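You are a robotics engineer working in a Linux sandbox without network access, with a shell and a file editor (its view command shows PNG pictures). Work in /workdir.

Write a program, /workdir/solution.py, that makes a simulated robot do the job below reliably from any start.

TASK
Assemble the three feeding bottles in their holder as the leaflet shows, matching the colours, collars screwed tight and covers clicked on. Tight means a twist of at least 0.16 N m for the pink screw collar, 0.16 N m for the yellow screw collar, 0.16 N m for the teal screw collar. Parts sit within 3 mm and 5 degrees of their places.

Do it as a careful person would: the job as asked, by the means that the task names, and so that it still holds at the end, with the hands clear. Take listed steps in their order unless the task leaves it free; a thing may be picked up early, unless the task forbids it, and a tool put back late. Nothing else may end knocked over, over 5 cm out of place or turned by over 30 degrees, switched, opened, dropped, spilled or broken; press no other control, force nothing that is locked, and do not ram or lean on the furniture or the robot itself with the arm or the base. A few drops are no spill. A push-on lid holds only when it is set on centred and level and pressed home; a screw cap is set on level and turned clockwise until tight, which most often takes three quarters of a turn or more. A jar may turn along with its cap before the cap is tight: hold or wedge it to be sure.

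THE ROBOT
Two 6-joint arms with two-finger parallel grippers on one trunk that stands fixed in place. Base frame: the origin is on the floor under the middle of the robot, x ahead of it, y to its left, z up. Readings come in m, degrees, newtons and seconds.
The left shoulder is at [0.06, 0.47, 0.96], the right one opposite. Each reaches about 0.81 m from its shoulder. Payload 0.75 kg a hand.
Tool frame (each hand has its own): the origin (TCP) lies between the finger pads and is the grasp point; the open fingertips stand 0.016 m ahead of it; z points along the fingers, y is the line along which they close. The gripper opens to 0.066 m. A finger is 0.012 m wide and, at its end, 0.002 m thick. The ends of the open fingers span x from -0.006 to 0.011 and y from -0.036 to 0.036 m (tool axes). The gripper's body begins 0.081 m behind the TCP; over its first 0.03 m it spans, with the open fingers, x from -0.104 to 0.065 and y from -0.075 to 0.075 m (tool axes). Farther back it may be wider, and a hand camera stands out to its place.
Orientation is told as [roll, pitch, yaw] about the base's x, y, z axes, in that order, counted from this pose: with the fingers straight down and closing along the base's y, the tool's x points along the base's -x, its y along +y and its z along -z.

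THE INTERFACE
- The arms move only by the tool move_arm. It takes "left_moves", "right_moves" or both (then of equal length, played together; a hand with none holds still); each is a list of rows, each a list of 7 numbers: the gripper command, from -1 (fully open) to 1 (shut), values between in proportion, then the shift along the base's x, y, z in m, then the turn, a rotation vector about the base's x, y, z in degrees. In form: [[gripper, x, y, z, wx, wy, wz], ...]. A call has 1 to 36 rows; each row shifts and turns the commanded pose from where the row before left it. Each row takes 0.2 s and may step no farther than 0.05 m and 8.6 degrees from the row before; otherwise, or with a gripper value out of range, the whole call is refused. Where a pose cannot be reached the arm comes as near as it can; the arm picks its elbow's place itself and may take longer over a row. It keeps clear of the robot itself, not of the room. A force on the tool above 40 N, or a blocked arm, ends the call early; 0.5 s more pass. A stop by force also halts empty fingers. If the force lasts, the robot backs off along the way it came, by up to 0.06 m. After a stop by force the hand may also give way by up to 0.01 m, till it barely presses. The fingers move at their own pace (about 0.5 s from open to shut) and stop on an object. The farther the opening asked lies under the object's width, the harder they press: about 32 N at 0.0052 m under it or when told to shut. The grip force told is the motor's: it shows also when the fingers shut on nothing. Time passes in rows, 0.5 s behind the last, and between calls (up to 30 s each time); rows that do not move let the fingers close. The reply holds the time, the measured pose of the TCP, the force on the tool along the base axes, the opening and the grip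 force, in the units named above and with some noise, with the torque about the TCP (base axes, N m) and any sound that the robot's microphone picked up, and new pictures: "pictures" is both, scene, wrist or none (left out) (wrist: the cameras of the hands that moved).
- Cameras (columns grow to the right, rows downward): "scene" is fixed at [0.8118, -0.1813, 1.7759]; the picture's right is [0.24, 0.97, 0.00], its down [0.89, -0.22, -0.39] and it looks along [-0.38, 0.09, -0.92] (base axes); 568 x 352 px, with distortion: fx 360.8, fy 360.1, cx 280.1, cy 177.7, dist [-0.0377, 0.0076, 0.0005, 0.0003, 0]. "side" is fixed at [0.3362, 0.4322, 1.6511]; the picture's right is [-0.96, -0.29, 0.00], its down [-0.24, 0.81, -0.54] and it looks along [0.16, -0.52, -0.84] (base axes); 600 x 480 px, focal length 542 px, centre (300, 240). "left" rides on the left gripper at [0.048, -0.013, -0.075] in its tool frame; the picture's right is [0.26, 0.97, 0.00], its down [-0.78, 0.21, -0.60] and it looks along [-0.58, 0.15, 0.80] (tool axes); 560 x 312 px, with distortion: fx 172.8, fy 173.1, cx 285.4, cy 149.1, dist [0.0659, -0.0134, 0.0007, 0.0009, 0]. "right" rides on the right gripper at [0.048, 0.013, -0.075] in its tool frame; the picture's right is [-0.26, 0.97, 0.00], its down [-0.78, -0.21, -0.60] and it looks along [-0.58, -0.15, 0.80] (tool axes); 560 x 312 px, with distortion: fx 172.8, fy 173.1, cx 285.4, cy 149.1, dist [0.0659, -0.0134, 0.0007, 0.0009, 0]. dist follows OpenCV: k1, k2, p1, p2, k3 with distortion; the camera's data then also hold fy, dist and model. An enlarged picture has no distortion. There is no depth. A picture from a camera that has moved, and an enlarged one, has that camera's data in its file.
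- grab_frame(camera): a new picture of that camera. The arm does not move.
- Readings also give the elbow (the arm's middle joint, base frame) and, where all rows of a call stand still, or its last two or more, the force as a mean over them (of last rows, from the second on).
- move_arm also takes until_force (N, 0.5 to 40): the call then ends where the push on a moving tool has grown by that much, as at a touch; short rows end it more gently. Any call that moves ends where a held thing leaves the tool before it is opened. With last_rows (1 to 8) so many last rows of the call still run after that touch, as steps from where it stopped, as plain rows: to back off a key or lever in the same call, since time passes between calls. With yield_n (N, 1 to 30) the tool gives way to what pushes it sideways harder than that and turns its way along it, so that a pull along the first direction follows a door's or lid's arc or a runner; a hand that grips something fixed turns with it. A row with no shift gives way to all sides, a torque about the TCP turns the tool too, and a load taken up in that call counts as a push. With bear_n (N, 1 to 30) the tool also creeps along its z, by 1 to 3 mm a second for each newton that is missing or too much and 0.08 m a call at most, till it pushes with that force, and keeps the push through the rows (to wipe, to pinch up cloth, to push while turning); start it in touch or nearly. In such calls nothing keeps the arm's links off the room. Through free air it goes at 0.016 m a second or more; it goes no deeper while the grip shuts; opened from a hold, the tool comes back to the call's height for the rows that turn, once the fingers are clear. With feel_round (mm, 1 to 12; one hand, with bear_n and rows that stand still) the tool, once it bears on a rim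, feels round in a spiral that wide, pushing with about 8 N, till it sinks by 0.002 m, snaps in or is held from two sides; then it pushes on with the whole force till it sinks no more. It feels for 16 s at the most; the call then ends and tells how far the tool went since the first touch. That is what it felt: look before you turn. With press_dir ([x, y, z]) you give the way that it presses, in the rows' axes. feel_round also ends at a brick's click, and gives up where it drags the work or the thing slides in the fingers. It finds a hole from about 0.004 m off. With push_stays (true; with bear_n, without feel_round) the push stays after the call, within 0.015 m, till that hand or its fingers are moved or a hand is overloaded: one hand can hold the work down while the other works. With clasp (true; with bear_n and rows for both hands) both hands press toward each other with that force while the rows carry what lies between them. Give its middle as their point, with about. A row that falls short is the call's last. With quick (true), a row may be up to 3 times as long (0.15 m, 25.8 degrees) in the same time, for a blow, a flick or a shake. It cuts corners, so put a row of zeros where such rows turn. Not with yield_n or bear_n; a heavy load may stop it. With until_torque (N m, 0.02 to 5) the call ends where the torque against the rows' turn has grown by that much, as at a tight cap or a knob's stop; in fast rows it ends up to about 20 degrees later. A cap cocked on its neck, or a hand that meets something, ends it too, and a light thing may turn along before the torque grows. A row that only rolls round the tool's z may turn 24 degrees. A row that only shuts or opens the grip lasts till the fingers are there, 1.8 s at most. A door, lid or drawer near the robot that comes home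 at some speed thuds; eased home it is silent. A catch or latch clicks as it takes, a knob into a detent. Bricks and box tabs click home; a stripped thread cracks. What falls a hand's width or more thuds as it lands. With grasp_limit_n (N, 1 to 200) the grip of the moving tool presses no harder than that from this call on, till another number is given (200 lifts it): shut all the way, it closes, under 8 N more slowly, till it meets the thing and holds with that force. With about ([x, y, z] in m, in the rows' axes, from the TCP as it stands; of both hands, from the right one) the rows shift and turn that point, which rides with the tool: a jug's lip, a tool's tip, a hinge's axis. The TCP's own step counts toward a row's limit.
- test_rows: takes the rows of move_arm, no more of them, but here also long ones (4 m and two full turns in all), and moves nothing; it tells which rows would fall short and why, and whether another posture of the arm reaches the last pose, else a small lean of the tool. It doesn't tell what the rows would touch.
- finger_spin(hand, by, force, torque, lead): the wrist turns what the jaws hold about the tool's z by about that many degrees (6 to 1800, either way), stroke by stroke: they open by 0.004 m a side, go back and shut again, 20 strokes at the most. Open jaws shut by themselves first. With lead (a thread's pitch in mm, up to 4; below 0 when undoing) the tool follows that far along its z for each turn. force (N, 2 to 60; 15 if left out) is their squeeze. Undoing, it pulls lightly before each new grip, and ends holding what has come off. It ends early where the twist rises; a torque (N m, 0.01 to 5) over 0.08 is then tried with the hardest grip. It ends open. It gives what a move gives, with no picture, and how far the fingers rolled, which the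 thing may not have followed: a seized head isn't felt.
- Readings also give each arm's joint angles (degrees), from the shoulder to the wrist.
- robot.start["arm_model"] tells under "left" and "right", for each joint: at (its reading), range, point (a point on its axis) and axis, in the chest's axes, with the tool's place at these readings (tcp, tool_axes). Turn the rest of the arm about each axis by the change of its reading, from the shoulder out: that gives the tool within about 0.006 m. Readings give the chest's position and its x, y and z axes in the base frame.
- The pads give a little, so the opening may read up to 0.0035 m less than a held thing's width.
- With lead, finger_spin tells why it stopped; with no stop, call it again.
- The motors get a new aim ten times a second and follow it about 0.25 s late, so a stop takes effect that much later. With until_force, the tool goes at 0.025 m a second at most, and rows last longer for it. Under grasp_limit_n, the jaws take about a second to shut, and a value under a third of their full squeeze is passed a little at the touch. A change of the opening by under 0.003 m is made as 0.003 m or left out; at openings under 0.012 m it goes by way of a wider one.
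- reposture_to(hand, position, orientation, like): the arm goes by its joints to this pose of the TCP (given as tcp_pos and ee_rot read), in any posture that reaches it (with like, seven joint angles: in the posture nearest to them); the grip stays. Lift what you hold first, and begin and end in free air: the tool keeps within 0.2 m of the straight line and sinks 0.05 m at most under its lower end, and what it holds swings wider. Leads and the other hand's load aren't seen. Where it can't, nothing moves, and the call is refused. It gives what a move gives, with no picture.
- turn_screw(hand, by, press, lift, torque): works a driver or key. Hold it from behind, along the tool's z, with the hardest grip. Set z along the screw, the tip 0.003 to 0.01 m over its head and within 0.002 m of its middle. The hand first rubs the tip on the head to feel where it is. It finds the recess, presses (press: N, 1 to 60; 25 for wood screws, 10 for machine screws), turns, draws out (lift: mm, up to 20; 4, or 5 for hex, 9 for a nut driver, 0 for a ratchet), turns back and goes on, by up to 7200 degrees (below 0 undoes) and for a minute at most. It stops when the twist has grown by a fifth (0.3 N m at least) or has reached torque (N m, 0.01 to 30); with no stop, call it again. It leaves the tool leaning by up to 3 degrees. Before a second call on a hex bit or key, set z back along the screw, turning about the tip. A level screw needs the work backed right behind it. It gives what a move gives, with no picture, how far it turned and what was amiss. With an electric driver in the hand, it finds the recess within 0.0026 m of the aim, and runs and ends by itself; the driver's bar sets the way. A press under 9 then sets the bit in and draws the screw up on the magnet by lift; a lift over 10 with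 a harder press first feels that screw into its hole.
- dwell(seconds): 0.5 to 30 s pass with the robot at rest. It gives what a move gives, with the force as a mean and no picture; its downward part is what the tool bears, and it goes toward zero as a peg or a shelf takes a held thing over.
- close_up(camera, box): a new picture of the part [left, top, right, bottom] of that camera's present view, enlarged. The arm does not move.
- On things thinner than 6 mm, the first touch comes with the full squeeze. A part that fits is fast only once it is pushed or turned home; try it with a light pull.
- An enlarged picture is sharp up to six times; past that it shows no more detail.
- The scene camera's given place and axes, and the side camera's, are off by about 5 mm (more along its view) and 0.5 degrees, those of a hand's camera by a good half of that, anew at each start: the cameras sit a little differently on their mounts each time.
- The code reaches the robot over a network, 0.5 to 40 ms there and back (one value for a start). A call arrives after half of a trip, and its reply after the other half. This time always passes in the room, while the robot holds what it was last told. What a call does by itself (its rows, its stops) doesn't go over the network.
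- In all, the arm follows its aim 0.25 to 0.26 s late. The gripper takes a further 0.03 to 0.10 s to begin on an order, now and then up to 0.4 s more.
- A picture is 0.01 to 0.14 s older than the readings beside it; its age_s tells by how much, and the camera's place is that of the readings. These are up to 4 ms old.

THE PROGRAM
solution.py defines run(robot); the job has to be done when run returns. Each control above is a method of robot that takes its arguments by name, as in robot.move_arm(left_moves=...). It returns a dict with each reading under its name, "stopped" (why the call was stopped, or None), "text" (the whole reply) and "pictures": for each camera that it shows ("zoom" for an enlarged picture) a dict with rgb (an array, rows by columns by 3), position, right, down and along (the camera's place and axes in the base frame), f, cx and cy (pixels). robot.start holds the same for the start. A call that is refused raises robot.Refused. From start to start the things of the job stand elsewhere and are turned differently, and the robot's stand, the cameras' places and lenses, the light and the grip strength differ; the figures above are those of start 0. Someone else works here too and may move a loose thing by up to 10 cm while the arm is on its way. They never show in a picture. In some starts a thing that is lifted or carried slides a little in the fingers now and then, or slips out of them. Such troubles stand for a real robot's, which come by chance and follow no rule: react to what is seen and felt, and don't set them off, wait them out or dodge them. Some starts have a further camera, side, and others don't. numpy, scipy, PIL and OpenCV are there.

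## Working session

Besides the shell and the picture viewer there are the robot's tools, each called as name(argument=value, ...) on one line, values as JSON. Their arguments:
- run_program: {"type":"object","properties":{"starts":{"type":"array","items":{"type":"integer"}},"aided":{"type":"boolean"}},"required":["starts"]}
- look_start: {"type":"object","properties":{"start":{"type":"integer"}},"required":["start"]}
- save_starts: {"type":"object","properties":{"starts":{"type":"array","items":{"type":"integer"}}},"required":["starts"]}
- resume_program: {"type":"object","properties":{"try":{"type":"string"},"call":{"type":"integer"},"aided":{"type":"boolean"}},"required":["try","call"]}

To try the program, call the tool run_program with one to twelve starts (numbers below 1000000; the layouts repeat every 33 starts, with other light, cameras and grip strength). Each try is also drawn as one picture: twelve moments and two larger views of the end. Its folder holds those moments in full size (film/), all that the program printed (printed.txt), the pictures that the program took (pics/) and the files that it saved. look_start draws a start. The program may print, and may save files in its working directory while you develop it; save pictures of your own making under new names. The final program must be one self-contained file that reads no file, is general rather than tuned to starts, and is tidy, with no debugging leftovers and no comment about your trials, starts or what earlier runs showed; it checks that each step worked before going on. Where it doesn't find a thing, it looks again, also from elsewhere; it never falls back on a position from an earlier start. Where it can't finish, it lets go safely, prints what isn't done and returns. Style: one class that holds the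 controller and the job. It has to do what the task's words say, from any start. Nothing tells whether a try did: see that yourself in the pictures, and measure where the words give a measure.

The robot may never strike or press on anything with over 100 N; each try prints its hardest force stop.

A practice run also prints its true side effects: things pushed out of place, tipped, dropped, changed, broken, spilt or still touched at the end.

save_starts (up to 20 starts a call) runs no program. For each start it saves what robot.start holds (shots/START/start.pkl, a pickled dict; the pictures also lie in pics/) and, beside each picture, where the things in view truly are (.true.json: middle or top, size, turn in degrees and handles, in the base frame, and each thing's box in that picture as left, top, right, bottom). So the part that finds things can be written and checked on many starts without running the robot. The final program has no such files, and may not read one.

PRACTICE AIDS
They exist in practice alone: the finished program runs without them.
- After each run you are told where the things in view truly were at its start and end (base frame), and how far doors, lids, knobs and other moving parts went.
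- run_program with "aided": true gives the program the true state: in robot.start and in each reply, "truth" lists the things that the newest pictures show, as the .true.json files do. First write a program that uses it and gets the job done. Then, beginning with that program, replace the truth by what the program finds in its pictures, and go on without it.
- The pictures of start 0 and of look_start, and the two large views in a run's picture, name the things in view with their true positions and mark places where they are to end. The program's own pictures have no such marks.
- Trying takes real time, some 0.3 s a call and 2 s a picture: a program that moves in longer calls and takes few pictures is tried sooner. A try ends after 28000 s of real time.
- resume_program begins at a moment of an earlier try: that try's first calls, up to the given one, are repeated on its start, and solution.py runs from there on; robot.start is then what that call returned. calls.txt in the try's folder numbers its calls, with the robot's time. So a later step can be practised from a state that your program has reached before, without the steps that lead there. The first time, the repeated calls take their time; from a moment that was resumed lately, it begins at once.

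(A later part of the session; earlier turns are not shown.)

```bash
cd /workdir/dev; cat src/50_hand.py src/10_geometry.py src/30_shapes.py
```

```text
# ---------------------------------------------------------------- the gripper and its grasps

FULL_GAP = 0.066
# Sections of a finger (mm, tool frame): z, x from and to, and y from and to beyond half the gap.
FINGER = np.array([(-70, -20, 22, 3, 25), (-35, -22, 27, 2, 25), (0, -11, 13, 0, 9), (16, -6, 6.5, 0, 2.5)])
# Boxes (mm, tool frame) round the rail, the two camera housings and the wrist.
HAND_BOXES = (((-28, -76, -112), (33, 76, -74)), ((-106, -24, -130), (-56, 24, -76)), ((38, -26, -97), (66, 26, -72)),
              ((-56, -26, -180), (26, 26, -112)), ((-36, -36, -235), (36, 36, -180)))
# Where each kind of part is taken (mm): height on its axis, how far ahead of the TCP that lies, its width there.
GRIPS = {"bottle": ((72, 3, 50), (55, 3, 50), (72, 9, 50)), "tube": ((77.5, 9, 36.2),), "teat": ((15.5, 9.5, 30.2),),
         "collar": ((13, 10, 47.2),), "cover": ((22, 4, 45.4), (22, 9, 45.4))}
# The same for a part that lies so badly that it must first be taken somewhere else and set down in the open.
SPARE_GRIPS = {"bottle": ((16, 11, 50), (36, 11, 50), (101, 11, 37.4)), "tube": ((77.5, 12, 36.2),),
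               "teat": ((1.5, 12, 36.6), (35, 12, 11.8)), "collar": ((8, 13, 47.2),),
               "cover": ((9, 12, 46), (32, 12, 45))}
GRIP_FORCES = {"bottle": 16, "tube": 14, "teat": 5, "collar": 16, "cover": 14}
# For each kind (mm): its place above the bottle's foot, and how far over that place it clears what is there,
# is lined up, is lowered to, must have got to, and is let go.
SEATS = {"bottle": (0, 40, 31, 12, 18, 1), "tube": (29.8, 90, 28, 12, 22, 22), "teat": (108.6, 26, 14, -1, 4, 4),
         "collar": (95.2, 69, 27, 5, 10, 10), "cover": (112.2, 54, 12, 0, 5, 5)}
# Close fits are hooked on aslant: the tilt (degrees) and, in mm, the bore's radius, the height of the boss
# that goes into it, and how far beside the boss the low side of the rim comes down.
HOOKS = {"teat": (18, 13.5, 8.4, 4), "cover": (9, 20.5, 6, 3)}
# The collar's thread: how far it sinks and turns. The twist read when it is tight allows for the joints' friction.
THREAD_DEPTH, THREAD_TURN, TIGHT_TWIST = 6.5 * MM, 720 * DEG, 0.36
# Tipped this far on the edge of its foot, a bottle is wedged in its ring, more and more firmly.
WEDGE_TILTS, FOOT_RADIUS = np.array([7, 8, 9]) * DEG, 22.5 * MM
# How far each finger stands off a part: as it is taken (in the open, or where room is short), left, or turned.
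OPEN_MARGIN, TIGHT_MARGIN, LEAVING_MARGIN, STROKE_MARGIN = 8 * MM, 4 * MM, 5 * MM, 4 * MM
# Grasps from this risk on are a last resort, and then the fingers may brush what is round the part by so much.
LAST_RESORT, BRUSH = 7, 3 * MM


def hand_points(gap, brush=0.0):
    """Points on the gripper's outside (tool frame), each with the room it needs and how much its room counts."""
    fingers = []
    for z in (16, 11, 5, -2, -10, -18, -26, -35, -46, -58, -70):
        x0, x1, y0, y1 = (np.interp(z, FINGER[:, 0], FINGER[:, k]) for k in range(1, 5))
        fingers += [(x, side * (y + gap / MM / 2), z) for x in np.linspace(x0, x1, 3 if z > -15 else 5)
                    for y in (y0, y1) for side in (1, -1)]
    body = []
    for low, high in HAND_BOXES:
        grid = np.stack(np.meshgrid(*(np.linspace(a, b, int((b - a) / 17) + 2) for a, b in zip(low, high))), -1)
        body.append(grid[((grid == low) | (grid == high)).any(-1)])
    points = np.vstack([fingers, *body]) * MM
    behind = 0.016 - points[:, 2]
    return np.c_[points, np.interp(behind, (0, 0.08), (MM, 4 * MM)) - brush, np.interp(behind, (0.01, 0.04), (4, 1))]


def grasp_table(poses, width, risk=0.0, slant=0.0, suits=False):
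    """Grasps: tool pose in the part's frame (but for a turn about its axis), width held, risk, slant from the top,
    and whether the grasp suits the work in the holder, where the camera must see under the part."""
    columns = dict(width=width, risk=risk, slant=slant, suits=suits)
    table = np.zeros(poses.size // 16, [("pose", float, (4, 4))] + [(name, np.asarray(column).dtype)
                                                                   for name, column in columns.items()])
    table["pose"] = poses.reshape(-1, 4, 4)
    for name, column in columns.items():
        table[name] = np.ravel(column)
    return table.view(np.recarray)


def grasps_across(height, ahead, slants, skews=(0,)):
    """Tool poses that close across a part's axis, with their slants, skews, and whether the camera is underneath."""
    slant, skew, roll = np.meshgrid(np.multiply(slants, DEG), np.multiply(skews, DEG), (0, np.pi))
    poses = frame(UP * height * MM) @ turn(0, skew) @ tool_pose((0, 0, 0), 0, slant, roll) @ frame(-UP * ahead * MM)
    return poses, slant, np.abs(skew), roll == 0


def grasps_along(height, depth, leans, skews):
    """Tool poses that pinch a tube's head from both ends, with the fingertips so far from its axis, and their skews."""
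    lean, skew, roll = np.meshgrid(np.multiply(leans, DEG), np.multiply(skews, DEG), (-90 * DEG, 90 * DEG))
    ends = frame([-depth * MM, 0, height * MM]) @ turn(2, lean) @ tool_pose((0, 0, 0), 0, 90 * DEG + skew, roll)
    return ends @ frame(-UP * 0.016), np.abs(skew)


@cache
def grasps(kind):
    """All grasps of a kind of part. A tube in a tight corner may be pulled out by its stem, boss or head."""
    tables = []
    for height, ahead, width in GRIPS[kind]:
        poses, slant, _, camera_under = grasps_across(height, ahead, range(0, 181, 5))
        tables.append(grasp_table(poses, width * MM, 0.0, slant, camera_under))
    for height, ahead, width in SPARE_GRIPS[kind]:
        poses, _, skew, _ = grasps_across(height, ahead, range(0, 181, 5), (-10, 0, 10))
        tables.append(grasp_table(poses, width * MM, np.where(skew > 0, LAST_RESORT, 3.0)))
    if kind == "tube":
        for height, ahead, risk in ((52, 11, 1), (36, 11, 1.5), (20, 11, 2), (55, 14, 2.5), (36, 14, 3)):
            poses, slant, skew, _ = grasps_across(height, ahead, range(30, 151, 10), (-25, 0, 25))
            tables.append(grasp_table(poses, 7.8 * MM, risk + 2 * np.abs(slant - 90 * DEG) + 3 * skew))
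        tables.append(grasp_table(grasps_across(83, 15, range(15, 50, 10))[0], 25.6 * MM, 3.0))
        poses, skew = grasps_along(76, 7, range(-40, 41, 20), (-15, 0, 15))
        tables.append(grasp_table(poses, 23 * MM, 4 + 4 * skew))
        for height, depth, width, risk in ((76.5, 10, 21, 0), (74.5, 13.8, 9, 2)):
            poses, skew = grasps_along(height, depth, range(-42, 43, 3), range(-24, 25, 4))
            tables.append(grasp_table(poses, width * MM, LAST_RESORT + risk + 4 * skew))
        poses, slant, skew, _ = grasps_across(54, 13.5, range(40, 141, 5), range(-25, 26, 10))
        tables.append(grasp_table(poses, 7.8 * MM, LAST_RESORT + 2 * np.abs(slant - 90 * DEG) + 3 * skew))
    return np.concatenate(tables).view(np.recarray)


def opening(width, margin):
    return min(width + 2 * margin, FULL_GAP)


def strain(q):
    """How awkward postures are: 1 or more for each joint near a limit or a singularity, infinite beyond."""
    waist, shoulder, elbow, twist, pitch, roll = np.moveaxis(q / DEG, -1, 0)
    near = np.stack([(52 - elbow) / 14, (elbow - 128) / 20, (38 - pitch) / 14, (pitch - 90) / 20, (shoulder - 52) / 14,
                     (np.abs(waist) - 90) / 20, (np.abs(twist) - 90) / 45, (np.abs(roll) - 100) / 45])
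    cost = (np.maximum(near, 0) ** 2 + 6 * np.maximum(near - 1.1, 0)).sum(0) + 0.15 * (twist ** 2 + roll ** 2) / 90 ** 2
    return np.where((np.moveaxis(near, 0, -1) < (1.7, 1.15, 1.9, 1.15, 1.15, 1.15, 1.15, 1.4)).all(-1), cost, np.inf)


def tipped(foot, way, angle):
    """The foot of a bottle that is tipped sideways on its edge."""
    edge = foot[:3, 3] + FOOT_RADIUS * way
    return frame(edge, rotation(np.cross(UP, way) * angle)) @ frame(-edge) @ foot


def way_down(kind, side=None):
    """Poses of a part, from its place, on its way there. With a side, its rim dips there, is drawn against the boss
    and then levels out."""
    line_up, lowered = np.array(SEATS[kind][2:4]) * MM
    if side is None:
        return frame(UP * np.array([[line_up], [lowered]]))
    tilt, (bore, boss, beside) = HOOKS[kind][0] * DEG, np.array(HOOKS[kind][1:]) * MM
    stages = ((tilt, beside, line_up), (tilt, beside, boss - 4.5 * MM), (tilt, -2.2 * MM, boss - 4.5 * MM),
              (0, -1.7 * MM, lowered))
    return np.array([frame(side * (bore + out) + UP * up, rotation(np.cross(UP, side) * angle)) @ frame(-side * bore)
                     for angle, out, up in stages])


def backed_off(T, distance):
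    """Tool poses drawn back half along the fingers and half upward."""
    return frame(unit(UP - T[..., :3, 2]) * distance) @ T
from functools import cache
from itertools import product
from types import SimpleNamespace as Record

import cv2
import numpy as np
from scipy.optimize import least_squares
from scipy.spatial.transform import Rotation

MM = 1e-3
DEG = np.pi / 180
UP = np.array([0.0, 0.0, 1.0])
HANDS = ("left", "right")
COLOURS = ("pink", "yellow", "teal")
STEPS = ("bottle", "tube", "teat", "collar", "cover")


# ---------------------------------------------------------------- geometry

def norm(v):
    return np.linalg.norm(v, axis=-1)


def unit(v):
    v = np.asarray(v, float)
    return v / np.maximum(norm(v), 1e-12)[..., None]


def frame(position=(0, 0, 0), rotation=np.eye(3)):
    """4 x 4 pose; both arguments may be stacks."""
    position = np.asarray(position, float)
    T = np.zeros(np.broadcast_shapes(position.shape[:-1], rotation.shape[:-2]) + (4, 4))
    T[..., :3, :3], T[..., :3, 3], T[..., 3, 3] = rotation, position, 1
    return T


def turn(axis, angle):
    """Pose turned about the x (0), y (1) or z (2) axis; the angle may be an array."""
    i, j = (axis + 1) % 3, (axis + 2) % 3
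    T = np.tile(np.eye(4), np.shape(angle) + (1, 1))
    T[..., i, i] = T[..., j, j] = np.cos(angle)
    T[..., j, i], T[..., i, j] = np.sin(angle), -np.sin(angle)
    return T


def inverse(T):
    R = np.swapaxes(T[..., :3, :3], -1, -2)
    return frame(-(R @ T[..., :3, 3:])[..., 0], R)


def apply(T, points):
    return points @ T[:3, :3].T + T[:3, 3]


def rotation(vector):
    return Rotation.from_rotvec(vector).as_matrix()


def difference(T, T0):
    """Shift and rotation vector, in world axes, that take T0 to T."""
    return np.r_[T[:3, 3] - T0[:3, 3], Rotation.from_matrix(T[:3, :3] @ T0[:3, :3].T).as_rotvec()]


def displaced(T, step):
    return frame(T[:3, 3] + step[:3], rotation(step[3:]) @ T[:3, :3])


def respun(T, like):
    """Pose T, turned about its own z to lie closest to another pose."""
    M = T[:3, :3].T @ like[:3, :3]
    return T @ turn(2, np.arctan2(M[1, 0] - M[0, 1], M[0, 0] + M[1, 1]))


def angle_between(a, b):
    return np.arccos(np.clip(unit(a) @ unit(b), -1, 1))


# ---------------------------------------------------------------- the arm

UPPER_ARM, FOREARM, HAND_LENGTH = np.array([0.06, 0.0, 0.3]), 0.3, 0.2
JOINT_STIFFNESS = np.array([65, 400, 340, 16, 55, 16])


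def forward(q):
    """Tool pose, seen from the shoulder, for joint angles q (..., 6)."""
    q = np.moveaxis(np.asarray(q), -1, 0)
    return (turn(2, q[0]) @ turn(1, q[1]) @ frame(UPPER_ARM) @ turn(1, q[2]) @ frame(UP * FOREARM)
            @ turn(2, q[3]) @ turn(1, q[4]) @ turn(2, q[5]) @ frame(UP * HAND_LENGTH))


def solve_joints(T):
    """Elbow-up joint angles for tool poses seen from the shoulder; NaN where out of reach."""
    wrist = T[..., :3, 3] - HAND_LENGTH * T[..., :3, 2]
    upper, crook = norm(UPPER_ARM), np.arctan2(UPPER_ARM[0], UPPER_ARM[2])
    cosine = (norm(wrist) ** 2 - upper ** 2 - FOREARM ** 2) / (2 * upper * FOREARM)
    bend = np.arccos(np.where(np.abs(cosine) < 1, cosine, np.nan))
    waist = np.arctan2(wrist[..., 1], wrist[..., 0])
    shoulder = (np.arctan2(norm(wrist[..., :2]), wrist[..., 2]) - crook
                - np.arctan2(FOREARM * np.sin(bend), upper + FOREARM * np.cos(bend)))
    M = turn(1, -shoulder - bend - crook) @ turn(2, -waist) @ T
    return np.stack([waist, shoulder, bend + crook, np.arctan2(M[..., 1, 2], M[..., 0, 2]),
                     np.arccos(np.clip(M[..., 2, 2], -1, 1)), np.arctan2(M[..., 2, 1], -M[..., 2, 0])], -1)


def jacobian_of(q):
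    return np.array([difference(T, forward(q)) for T in forward(q + np.eye(6) * 1e-5)]).T / 1e-5


def tool_pose(position, heading, tilt, roll=0.0):
    """Fingers down, then tilted toward the heading; at roll 0 the hand camera is underneath."""
    return frame(position) @ turn(2, heading) @ turn(1, np.pi - tilt) @ turn(2, roll)


def bend(q, force):
    """How far the soft joints must be commanded beyond posture q for the tool to exert a force."""
    return jacobian_of(q)[:3].T @ force / JOINT_STIFFNESS


def dead_band(q):
    """Half the play that friction leaves between each joint and its command."""
    return np.array([0.08, 0.58 + 1.02 * abs(np.sin(q[1] + 0.2)), 0.25, 0.12, 0.12, 0.08]) * DEG


def command_for(q, lead):
    """The pose to command for posture q, with a lead on the joints' friction and on the shoulder's sag."""
    return forward(q + lead - dead_band(q) * [0, 1.15, 0, 0, 0, 0])


# ---------------------------------------------------------------- shapes

GRAIN = 0.25 * MM
GLASS_FLOOR = (24.5 * MM, 3 * MM)


def lathe(paint, profile, anchor=None):
    """A turned shape from its section: (radius, height[, paint from here on]) in mm, anticlockwise."""
    start = np.array([corner[:2] for corner in profile]) * MM
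    end = np.roll(start, -1, 0)
    along = unit(end - start)
    radius, height = start.max(0)
    section = np.zeros((int(height / GRAIN) + 4, int(radius / GRAIN) + 3), np.uint8)
    cv2.fillPoly(section, [np.int32((start / GRAIN + [0, 1]) * 16)], 1, shift=4)
    section[0] = 0
    envelope = np.maximum.accumulate(section[:, ::-1], 1)[:, ::-1]
    field = cv2.distanceTransform(1 - envelope, cv2.DIST_L2, 5) - cv2.distanceTransform(envelope, cv2.DIST_L2, 5)
    opaque = section.copy()
    if paint == "glass":
        band = next(index for index, corner in enumerate(profile) if len(corner) > 2)
        opaque[:] = 0
        opaque[int(start[band, 1] / GRAIN):int(end[band, 1] / GRAIN), -9:-2] = 1
    skin = [circle(*(a + (b - a) * share), int(1000 * max(a[0], b[0])) + 4)
            for a, b in zip(start, end) if b[1] > a[1]
            for share in np.linspace(0, 1, int(norm(b - a) / 0.008) + 2)]
    return Record(start=start, end=end, along=along, normal=np.c_[along[:, 1], -along[:, 0]],
                  paint=np.array([PAINT[corner[2] if len(corner) > 2 else paint] for corner in profile]),
                  main_paint=PAINT[paint], radius=radius, height=height, section=section, opaque=opaque,
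                  field=field * GRAIN, middle=UP * height / 2, anchor=UP * (anchor * MM if anchor else height / 2),
                  skin=np.unique(np.vstack(skin).round(5), axis=0), stencils={})


def circle(radius, height, count):
    angle = np.arange(count) * 2 * np.pi / count
    return np.c_[radius * np.cos(angle), radius * np.sin(angle), np.full(count, height)]


def section_cells(shape, points):
    row = np.clip(points[..., 2] / GRAIN + 1.5, 0, shape.section.shape[0] - 1).astype(int)
    column = np.minimum(np.hypot(points[..., 0], points[..., 1]) / GRAIN + 0.5, shape.section.shape[1] - 1)
    return row, column.astype(int)


def shape_distance(shape, points):
    """Distance of points (in the shape's frame) from its outside; negative within."""
    radial = np.maximum(np.hypot(points[..., 0], points[..., 1]) - shape.radius, 0)
    axial = np.maximum(np.abs(points[..., 2] - shape.height / 2) - shape.height / 2, 0)
    inner = shape.field[section_cells(shape, points)]
    return np.where(radial + axial > 0, np.hypot(radial + np.maximum(inner, 0), axial), inner)


def box_distance(points, middle, half):
    outside = np.abs(points - middle) - half
    return norm(np.maximum(outside, 0)) + np.minimum(outside.max(-1), 0)


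def make_shape(kind, colour):
    if kind == "bottle":
        return lathe("glass", [(0, 0), (22.5, 0), (24.8, 2), (25, 70, colour), (25.1, 82), (23, 89), (18.7, 95),
                               (18.7, 106), (15.6, 106), (15.6, 96), (0, 96)])
    if kind == "tube":
        return lathe("blue", [(0, 0), (2.8, 0), (3.9, 1.2), (3.9, 61), (15.2, 71.2), (15.2, 76.2), (18.1, 76.2),
                              (18.1, 78.8), (12.8, 78.8), (12.8, 87.2), (9.8, 87.2), (9.8, 76), (0, 66)], anchor=76)
    if kind == "teat":
        return lathe("cream", [(13.5, 0), (18.3, 0), (18.3, 2.5), (15.1, 2.5), (15.1, 11), (14, 17), (10.5, 23),
                               (6.5, 27.5), (5.2, 31), (5.9, 36), (5.2, 39.7), (3, 42.3), (0, 43), (0, 28),
                               (13.5, 14)], anchor=14)
    if kind == "collar":
        return lathe(colour, [(19.7, 0), (23.6, 0), (23.6, 17), (20, 17), (20, 23), (15.75, 23), (15.75, 16.7),
                              (19.7, 16.7)])
    if kind == "cover":
        return lathe("pale " + colour, [(20.5, 0), (23.1, 0), (22.5, 31), (20.6, 41), (15.9, 47), (0, 47), (0, 44),
                                        (20.5, 30)])
    return lathe("white", [(25.3, 0), (30.2, 0), (30.2, 14, colour), (30.7, 14, colour), (30.7, 23.3, colour),
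                           (28, 23.3), (25.3, 20.5)])


SHAPES = {(kind, colour): make_shape(kind, colour) for kind in STEPS + ("ring",)
          for colour in ((None,) if kind in ("tube", "teat") else COLOURS)}
# Circles of points on a bottle's coloured band (weight 1) and on the clear wall beside it.
BAND = np.vstack([np.c_[circle(radius * MM, height * MM, 24), np.full(24, weight)] for radius, height, weight in
                  ((25, 66, -1.5), (25, 72, 1), (25, 76, 1), (25, 80, 1), (24, 86, -1.5))])
# How each kind of part can rest: its usual tilt from upright, and the range on uneven ground (degrees).
# Tilts under 60 degrees need something to lean on.
RESTS = {"bottle": ((0, 0, 0), (90, 81, 99)),
         "tube": ((0, 0, 0), (79, 67, 91), (44, 36, 60), (180, 180, 180)),
         "teat": ((0, 0, 0), (25, 16, 31), (111, 99, 126)),
         "collar": ((0, 0, 0), (20, 14, 26), (90, 90, 90), (180, 180, 180)),
         "cover": ((0, 0, 0), (20, 14, 26), (91, 79, 103), (180, 180, 180))}

# The work board, from the middle of its mat: boxes as (middle, half size), and the holder's rings.
BOARD_THICKNESS = 0.012
TABLE = (np.array([0.14, 0, -0.012]), np.array([0.345, 0.605, 0]))
BOARD = (np.array([0, 0, -0.006]), np.array([0.16, 0.35, 0.006]))
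HOLDER = (np.array([0.025, 0, 0.00375]), np.array([0.042, 0.122, 0.00375]))
JIG = (np.array([0.025, 0, 0.004]), np.array([0.054, 0.134, 0.004]))
RACK = (np.array([0.1, 0.22, 0.021]), np.array([0.016, 0.086, 0.021]))
RING_PLACES = {colour: frame([0.025, 0.08 * (1 - index), 0.009]) for index, colour in enumerate(COLOURS)}
LEAFLET_SIZE, LEAFLET_SLOPE = (0.3, 0.42), 61 * DEG


def ground_height(points, supports):
    """Height of the table, or of the supports on it, under points given in the board's frame."""
    ground = np.full(points.shape[:-1], -BOARD_THICKNESS)
    for middle, half in supports:
        ground[(np.abs(points - middle) < half - 2 * MM)[..., :2].all(-1)] = middle[2] + half[2]
    return ground


def resting_pose(shape, anchor, heading, tilts, board, supports=None):
    """Of these tilts, the one at which the shape lies lowest over the anchor, on the supports or on level ground."""
    poses = frame(anchor) @ turn(2, heading) @ turn(1, np.asarray(tilts) * DEG) @ frame(-shape.anchor)
    local = inverse(board) @ poses
    points = shape.skin @ np.swapaxes(local[:, :3, :3], 1, 2) + local[:, None, :3, 3]
    if supports is None:
        ground = ground_height(apply(inverse(board), anchor), (BOARD, JIG))
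    else:
        ground = ground_height(points, supports)
    poses[:, 2, 3] += (ground - points[..., 2]).max(1)
    return poses[np.argmin(poses[:, 2, 3] + poses[:, 2, 2] * 0.8 * shape.anchor[2])]
```

```bash
cd /workdir/dev; cat y2.py y3.py u5.py u8.py; cat devjob.py; cat stub.sh final.py
```

```text
from u10 import *
j,p=setup(4); T0=p.T.copy(); way=-unit(T0[:3,2]*[1,1,0])
for d in (0,30,50,70,90,110):
    p.T=frame(way*d*MM)@T0; o='%d tip %s'%(d,(apply(inverse(j.board),p.T[:3,3])*1e3).round()); t0=time.time()
    for dx in (-6,4):
        for a in j.arms: a.errors[6]=dx*MM
        pl=j.plan_pick(p,'pink'); o+=' | '+(describe(j,p,pl) if pl else 'FAIL')
    print(o,'%.0fs'%(time.time()-t0),flush=True)
from u10 import *
for i in range(int(sys.argv[1]),33,2):
    j=mk(i); j.loose=[q for q in j.loose if q.kind!='bottle']
    for c in COLOURS: j.stacks[c].append(Record(kind='bottle',shape=SHAPES['bottle',c],T=j.seat_pose('bottle',c)))
    for p in [q for q in j.loose if q.kind=='tube']:
        pl=j.plan_pick(p,'pink')
        if pl and pl.cost<9: continue
        T0=p.T.copy(); way=-unit(T0[:3,2]*[1,1,0]); L=inverse(j.board)@T0
        o='%d tip %s head %s %s'%(i,(L[:3,3]*1e3).round(),(apply(L,UP*.087)*1e3).round(),describe(j,p,pl) if pl else 'FAIL')
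        for d in (35,70,105) if not pl or pl.cost>14 else ():
            p.T=frame(way*d*MM)@T0; pl2=j.plan_pick(p,'pink'); o+=' | %d: %s'%(d,'%.1f'%pl2.cost if pl2 else 'FAIL')
        p.T=T0; print(o,flush=True)
from job import *
import pickle,time,sys
np.set_printoptions(precision=1,suppress=True,linewidth=200)
L=pickle.load(open('v/layouts.pkl','rb'))
def mk(i):
    j=BottleJob(Record(Refused=KeyError,start=pickle.load(open(f'../shots/{i}/start.pkl','rb')))); j.board,j.leaflet,parts=L[i]
    j.loose=[Record(kind=k[0],colour=k[1],shape=SHAPES[k],T=T) for k,T in parts]; return j
if __name__=='__main__':
  for i in map(int,sys.argv[1:]):
    j=mk(i); t0=time.time(); o=f'{i} B{j.board[0,3]:.3f},{j.board[1,3]:.3f}:'
    for kind in STEPS:
        o+=f'\n  {kind}:'
        for c in (COLOURS[::-1] if kind in('bottle','tube') else COLOURS):
            P=[p for p in j.loose if p.kind==kind and p.colour in(None,c)]; p=P[0]; T0=p.T; o+=f' | t{np.degrees(np.arccos(p.T[2,2])):.0f}'
            for n in range(3):
                pl=j.plan_pick(p,c)
                if pl is None: o+=f' FAIL{p.T[:2,3]*100}'; break
                o+=f" {pl.arm.name[0]}{np.degrees(angle_between(pl.pose[:3,2],-p.T[:3,2])):.0f}/{pl.cost:.1f}"
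                if pl.direct: break
                p.T=pl.rest; o+='>'+('U' if p.T[2,2]>.9 else 'L')
            j.loose=[x for x in j.loose if x is not p]; p.T=j.seat_pose(kind,c); j.stacks[c].append(p)
    print(o,' (%.0f s)'%(time.time()-t0),flush=True)
from u6 import *
def setup(i):
    _,kind,xy=[f for f in fails() if f[0]==i][0]
    j=mk(i); p=min([p for p in j.loose if p.kind==kind],key=lambda p:norm(p.T[:2,3]-xy))
    j.loose=[q for q in j.loose if STEPS.index(q.kind)>STEPS.index(kind) or q is p]
    for c in COLOURS:
        for k in STEPS[:STEPS.index(kind)]: j.stacks[c].append(Record(kind=k,shape=SHAPES[k,None if k in('tube','teat') else c],T=j.seat_pose(k,c)))
    return j,p
if __name__=='__main__':
  i=int(sys.argv[1]); j,p=setup(i); arm=j.arms[0]; rng=np.random.default_rng(0); N=400000
  h=rng.uniform(3,60,N); ah=rng.uniform(9,17,N); sl=rng.uniform(15,165,N); sk=rng.uniform(-40,40,N); ro=rng.integers(0,2,N)*np.pi; tu=rng.uniform(0,360,N)
  P=p.T@turn(2,tu*DEG)@frame(UP*h[:,None]*MM)@turn(0,sk*DEG)@turn(1,np.pi-sl*DEG)@turn(2,ro)@frame(-UP*ah[:,None]*MM)
  s=np.maximum(strain(j.joints_for(arm,P)),strain(j.joints_for(arm,frame(UP*.02)@P))); ok=np.flatnonzero((s<8)&(P[:,2,2]<0)&(np.abs(P[:,2,1])<.72)); print(len(ok))
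  pts=hand_points(.0078+.008); pts[:,4]=1; pts[:,3]*=0
  room=np.concatenate([j.clearance(c,pts,None,.012) for c in np.array_split(P[ok],len(ok)//150+1)])
  for k in np.argsort(-room)[:12]:
    a=ok[k]; print('room %.1f strain %.1f h %.0f ahead %.0f slant %.0f skew %.0f roll %.0f ytilt %.0f'%(room[k]*1e3,s[a],h[a],ah[a],sl[a],sk[a],ro[a]/DEG,np.degrees(np.arcsin(P[a,2,1]))),np.degrees(j.joints_for(arm,P[a])).round())
import os
os.environ.setdefault('OMP_NUM_THREADS','1'); os.environ.setdefault('OPENBLAS_NUM_THREADS','1')
import pickle, time, traceback, glob, shutil
from job import *
cv2.setNumThreads(1)
np.set_printoptions(precision=3,suppress=True,linewidth=200)
class TimeUp(Exception): pass
class Proxy:
    cap=1e9
    def __init__(s,robot): s.r=robot; s.start=robot.start; s.n=0; s.Refused=robot.Refused; s.truth=robot.start.get('truth'); s.log=open('calls.log','w',buffering=1)
    def __getattr__(s,name):
        f=getattr(s.r,name)
        def call(**k):
            s.n+=1; r=f(**k)
            if r.get('time_s',0)>s.cap: raise TimeUp()
            if r.get('truth'): s.truth=r['truth']
            if 'time_s' in r and 'left_tcp_pos' in r:
                h='left' if 'left_moves' in k or k.get('hand')=='left' else 'right'
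                rows=np.array(k.get(h+'_moves',[[0]*7]))
                print(s.n,name,h[0],len(rows),'g%.2f'%rows[-1,0],(rows.sum(0)[1:]*[1e3,1e3,1e3,1,1,1]).round(1),{a:b for a,b in k.items() if 'moves' not in a},'t',r['time_s'],(np.array(r[h+'_tcp_pos'])*1e3).round(1),r[h+'_ee_rot'],'F',np.round(r[h+'_ft_force'],1),'M',np.round(r[h+'_moment'],2),'gap %.1f'%(r[h+'_finger_gap']*1e3),'%.1f'%r[h+'_gripper_force'],r['stopped'] or '',extra(r['text']),file=s.log)
            return r
        return call
def extra(text):
    return ' | '.join(l for l in text.split('\n') if l.strip() and not l.startswith(('left_','right_','time_s','chest')))
def overlay(view,bodies):
    im=np.ascontiguousarray(np.clip(view.rgb[:,:,::-1],0,255).astype(np.uint8))
    for shape,T in bodies:
        E=shape_edges(shape,apply(inverse(T),view.T[:3,3]),.002)
        E=unblocked(E,T,apply(inverse(T),view.T[:3,3]),[b for b in bodies if b[0] is not shape])
        for uv in np.clip(project(view,apply(T,E[:,:3])),-2000,4000): cv2.circle(im,tuple(np.int32(uv*16).tolist()),12,(0,0,255),-1,cv2.LINE_AA,4)
    return im
def name_of(shape): return next(k for k,v in SHAPES.items() if v is shape)
def fmt(w):
    if isinstance(w,np.ndarray): return str(w.round(3 if np.abs(w).max()<1 else 1))
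    if isinstance(w,float): return '%.3f'%w
    return str(w)
class Pk(pickle.Pickler):
    def persistent_id(s,o):
        if isinstance(o,Record) and hasattr(o,'stencils'): return name_of(o)
class Upk(pickle.Unpickler):
    def persistent_load(s,k): return SHAPES[k]
def load(path): return Upk(open(path,'rb')).load()
class Dev(BottleJob):
    def __init__(s,robot,resume=None):
        s.out=open('log.txt','w',buffering=1); os.makedirs('v',exist_ok=True); os.makedirs('ck',exist_ok=True); s.t0=time.time()
        p=Proxy(robot)
        if resume:
            s.__dict__.update(load(resume)); s.robot=p; s.MISHAPS=(RuntimeError,ValueError,robot.Refused); s.unsure=getattr(s,'unsure',set()); s.reading=dict(s.reading,**robot.start); [setattr(x,'level',getattr(x,'level',SEATS[x.kind][0]*MM)) for st in s.stacks.values() for x in st]; p.n=int(os.path.basename(resume).split('_')[0])
        else: super().__init__(p)
    def true_offset(s):
        return np.zeros(3)
    def note(s,*w):
        head='%4d %5.0f '%(s.robot.n,s.reading['time_s'])
        if w[0]=='survey': return s.note_survey(w[1])
        if w[0]=='mishap': w=['MISHAP',str(w[1])[:150],'@',' '.join('%s:%d'%(f.name,f.lineno) for f in traceback.extract_tb(w[1].__traceback__)[1:])]
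        if w[0]=='truth':
            if s.robot.truth:
                s.robot.grab_frame(camera='scene'); c=min(COLOURS,key=lambda c:norm(s.ring_pose(c)[:3,3]-w[1][:3,3]))
                t=[t for t in s.robot.truth if (c in t['name'] and t['centre'][2]>.8) or 'holder' in t['name']]; y={x['name'][-6:]:x['yaw'] for x in t}
                w=['  T',' | '.join('%s %s y%.0f t%s'%(t['name'][-6:],t['centre'][2],t['yaw'],t['tilt']) for t in t),'REL %.0f'%((y.get('collar',0)-y.get('bottle',0))%360)]
            else: return
        if w[0]=='mark':
            s.mark=w[2] if len(w)>2 else None
            with open('ck/%d_%s.pkl'%(s.robot.n,w[1].replace(' ','_')),'wb') as f: Pk(f).dump({k:v for k,v in s.__dict__.items() if k not in('robot','out','t0','MISHAPS')})
            print(head,'=====',w[1],'real %.0f cpu %.0f'%(time.time()-s.t0,time.process_time()),file=s.out); return
        if len(w)>2 and isinstance(w[2],Record) and hasattr(w[2],'rgb'):
            view,bodies,prior=w[2:5]; base='v/%04d_%s_%s'%(s.robot.n,w[0],w[1])
            cv2.imwrite(base+'.jpg',overlay(view,bodies))
            pic=dict(view.picture); pic['rgb']=cv2.imencode('.png',pic['rgb'])[1]
            arm=min(s.arms,key=lambda a:norm(s.tool(a)[:3,3]-view.tool[:3,3]))
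            with open(base+'.pkl','wb') as f: Pk(f).dump(dict(picture=pic,T=view.T,tool=view.tool,gain=arm.gain,arm=arm.name,squash=getattr(arm.held,'squash',1),gap=s.finger_gap(arm),bodies=bodies,prior=prior,board=s.board,all=s.bodies(),truth=s.robot.truth))
            shape,T=bodies[0]; a=frame(shape.anchor if w[0]!='stack' else UP*.1*(name_of(shape)[0]!='ring'))
            d=difference(respun(T,prior)@a,prior@a)/np.repeat([MM,DEG],3); more=''
            if w[0]=='inspect':
                G=inverse(view.tool)@T; more='in hand %s axis %s'%((apply(G,UP*GRIPS[w[1]][0][0]*MM)*1e3).round(1),G[:3,2].round(3))
            else: more='at %s tilt %.1f'%((apply(inverse(s.board)@T,shape.anchor*(w[0]=='locate'))*1e3).round(1),np.degrees(np.arccos(T[2,2])))
            print(head,w[0],w[1],'d',d.round(1),*['%.2f'%x for x in w[5:]],more,file=s.out); return
        print(head,*map(fmt,w),file=s.out)
    def note_survey(s,views):
        for k,v in enumerate(views): cv2.imwrite('v/%04d_survey%d.jpg'%(s.robot.n,k),overlay(v,[(p.shape,p.T) for p in s.loose]))
        if len(s.loose)<len(s.still_wanted()) or len(s.loose)==15:
          with open('v/%04d_survey.pkl'%s.robot.n,'wb') as f: Pk(f).dump(dict(views=[Record(**dict(vars(v),rgb=cv2.imencode('.png',v.rgb.clip(0,255).astype(np.uint8))[1],code=None,seen=cv2.imencode('.png',(v.seen*255).astype(np.uint8))[1])) for v in views],board=s.board,leaflet=s.leaflet,wanted=s.still_wanted(),truth=s.robot.start.get('truth')))
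        s.note('surveyed',len(s.loose),'of',len(s.still_wanted()),' '.join('%s%s:t%.0f/q%.2f'%((p.colour or '')[:1],p.kind[:3],np.degrees(np.arccos(p.T[2,2])),p.quality) for p in s.loose))
def main(robot,f,resume=None,cls=Dev,cap=1e9):
    Proxy.cap=cap
    j=cls(robot,resume)
    try: f(j)
    except TimeUp: pass
    except Exception: traceback.print_exc(file=j.out); print(traceback.format_exc()[-300:])
    j.note('end real %.0f cpu %.0f'%(time.time()-j.t0,time.process_time()))
printf "import sys\nsys.path.insert(0,'/workdir/dev')\nfrom devjob import *\ndef run(robot): main(robot,lambda j:j.run(),cap=$1)\n" > /workdir/solution.py
"""job.py -> ../solution.py without the development hooks."""
import re,ast,sys
s=open('job.py').read()
s=s.replace('''    def note(self, *words):
        pass

''','')
s=re.sub(r'(?m)^ *self\.note\(.*\)\n','',s)
assert 'note(' not in s
head='''"""Assembles three feeding bottles in their holder: bottles, vent tubes, teats, screw collars and covers.

The parts are found by fitting their turned shapes to the pictures. Each arm is calibrated on the work board with its
own camera, and measures the part in its fingers together with the place that it is to go to.
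"""

'''
s=head+s.lstrip()
t=ast.parse(s)
names=[n.id for n in ast.walk(t) if isinstance(n,ast.Name) and isinstance(n.ctx,ast.Load)]+[n.attr for n in ast.walk(t) if isinstance(n,ast.Attribute)]
defs=[n.name for n in ast.walk(t) if isinstance(n,ast.FunctionDef)]+[x.id for n in t.body if isinstance(n,ast.Assign) for tt in n.targets for x in ast.walk(tt) if isinstance(x,ast.Name)]
print('unused:',[d for d in defs if d not in names and d!='__init__'])
for f in ast.walk(t):
    if isinstance(f,ast.FunctionDef):
        st={n.id for n in ast.walk(f) if isinstance(n,ast.Name) and isinstance(n.ctx,ast.Store)}|{a.arg for a in f.args.args}
        ld={n.id for n in ast.walk(f) if isinstance(n,ast.Name) and isinstance(n.ctx,ast.Load)}
        if st-ld-{'_','self'}: print('unused in',f.name,st-ld-{'_','self'})
print('long lines:',[i+1 for i,l in enumerate(s.split('\n')) if len(l)>120],'total',s.count('\n'))
open(sys.argv[1] if len(sys.argv)>1 else '../solution.py','w').write(s)
```

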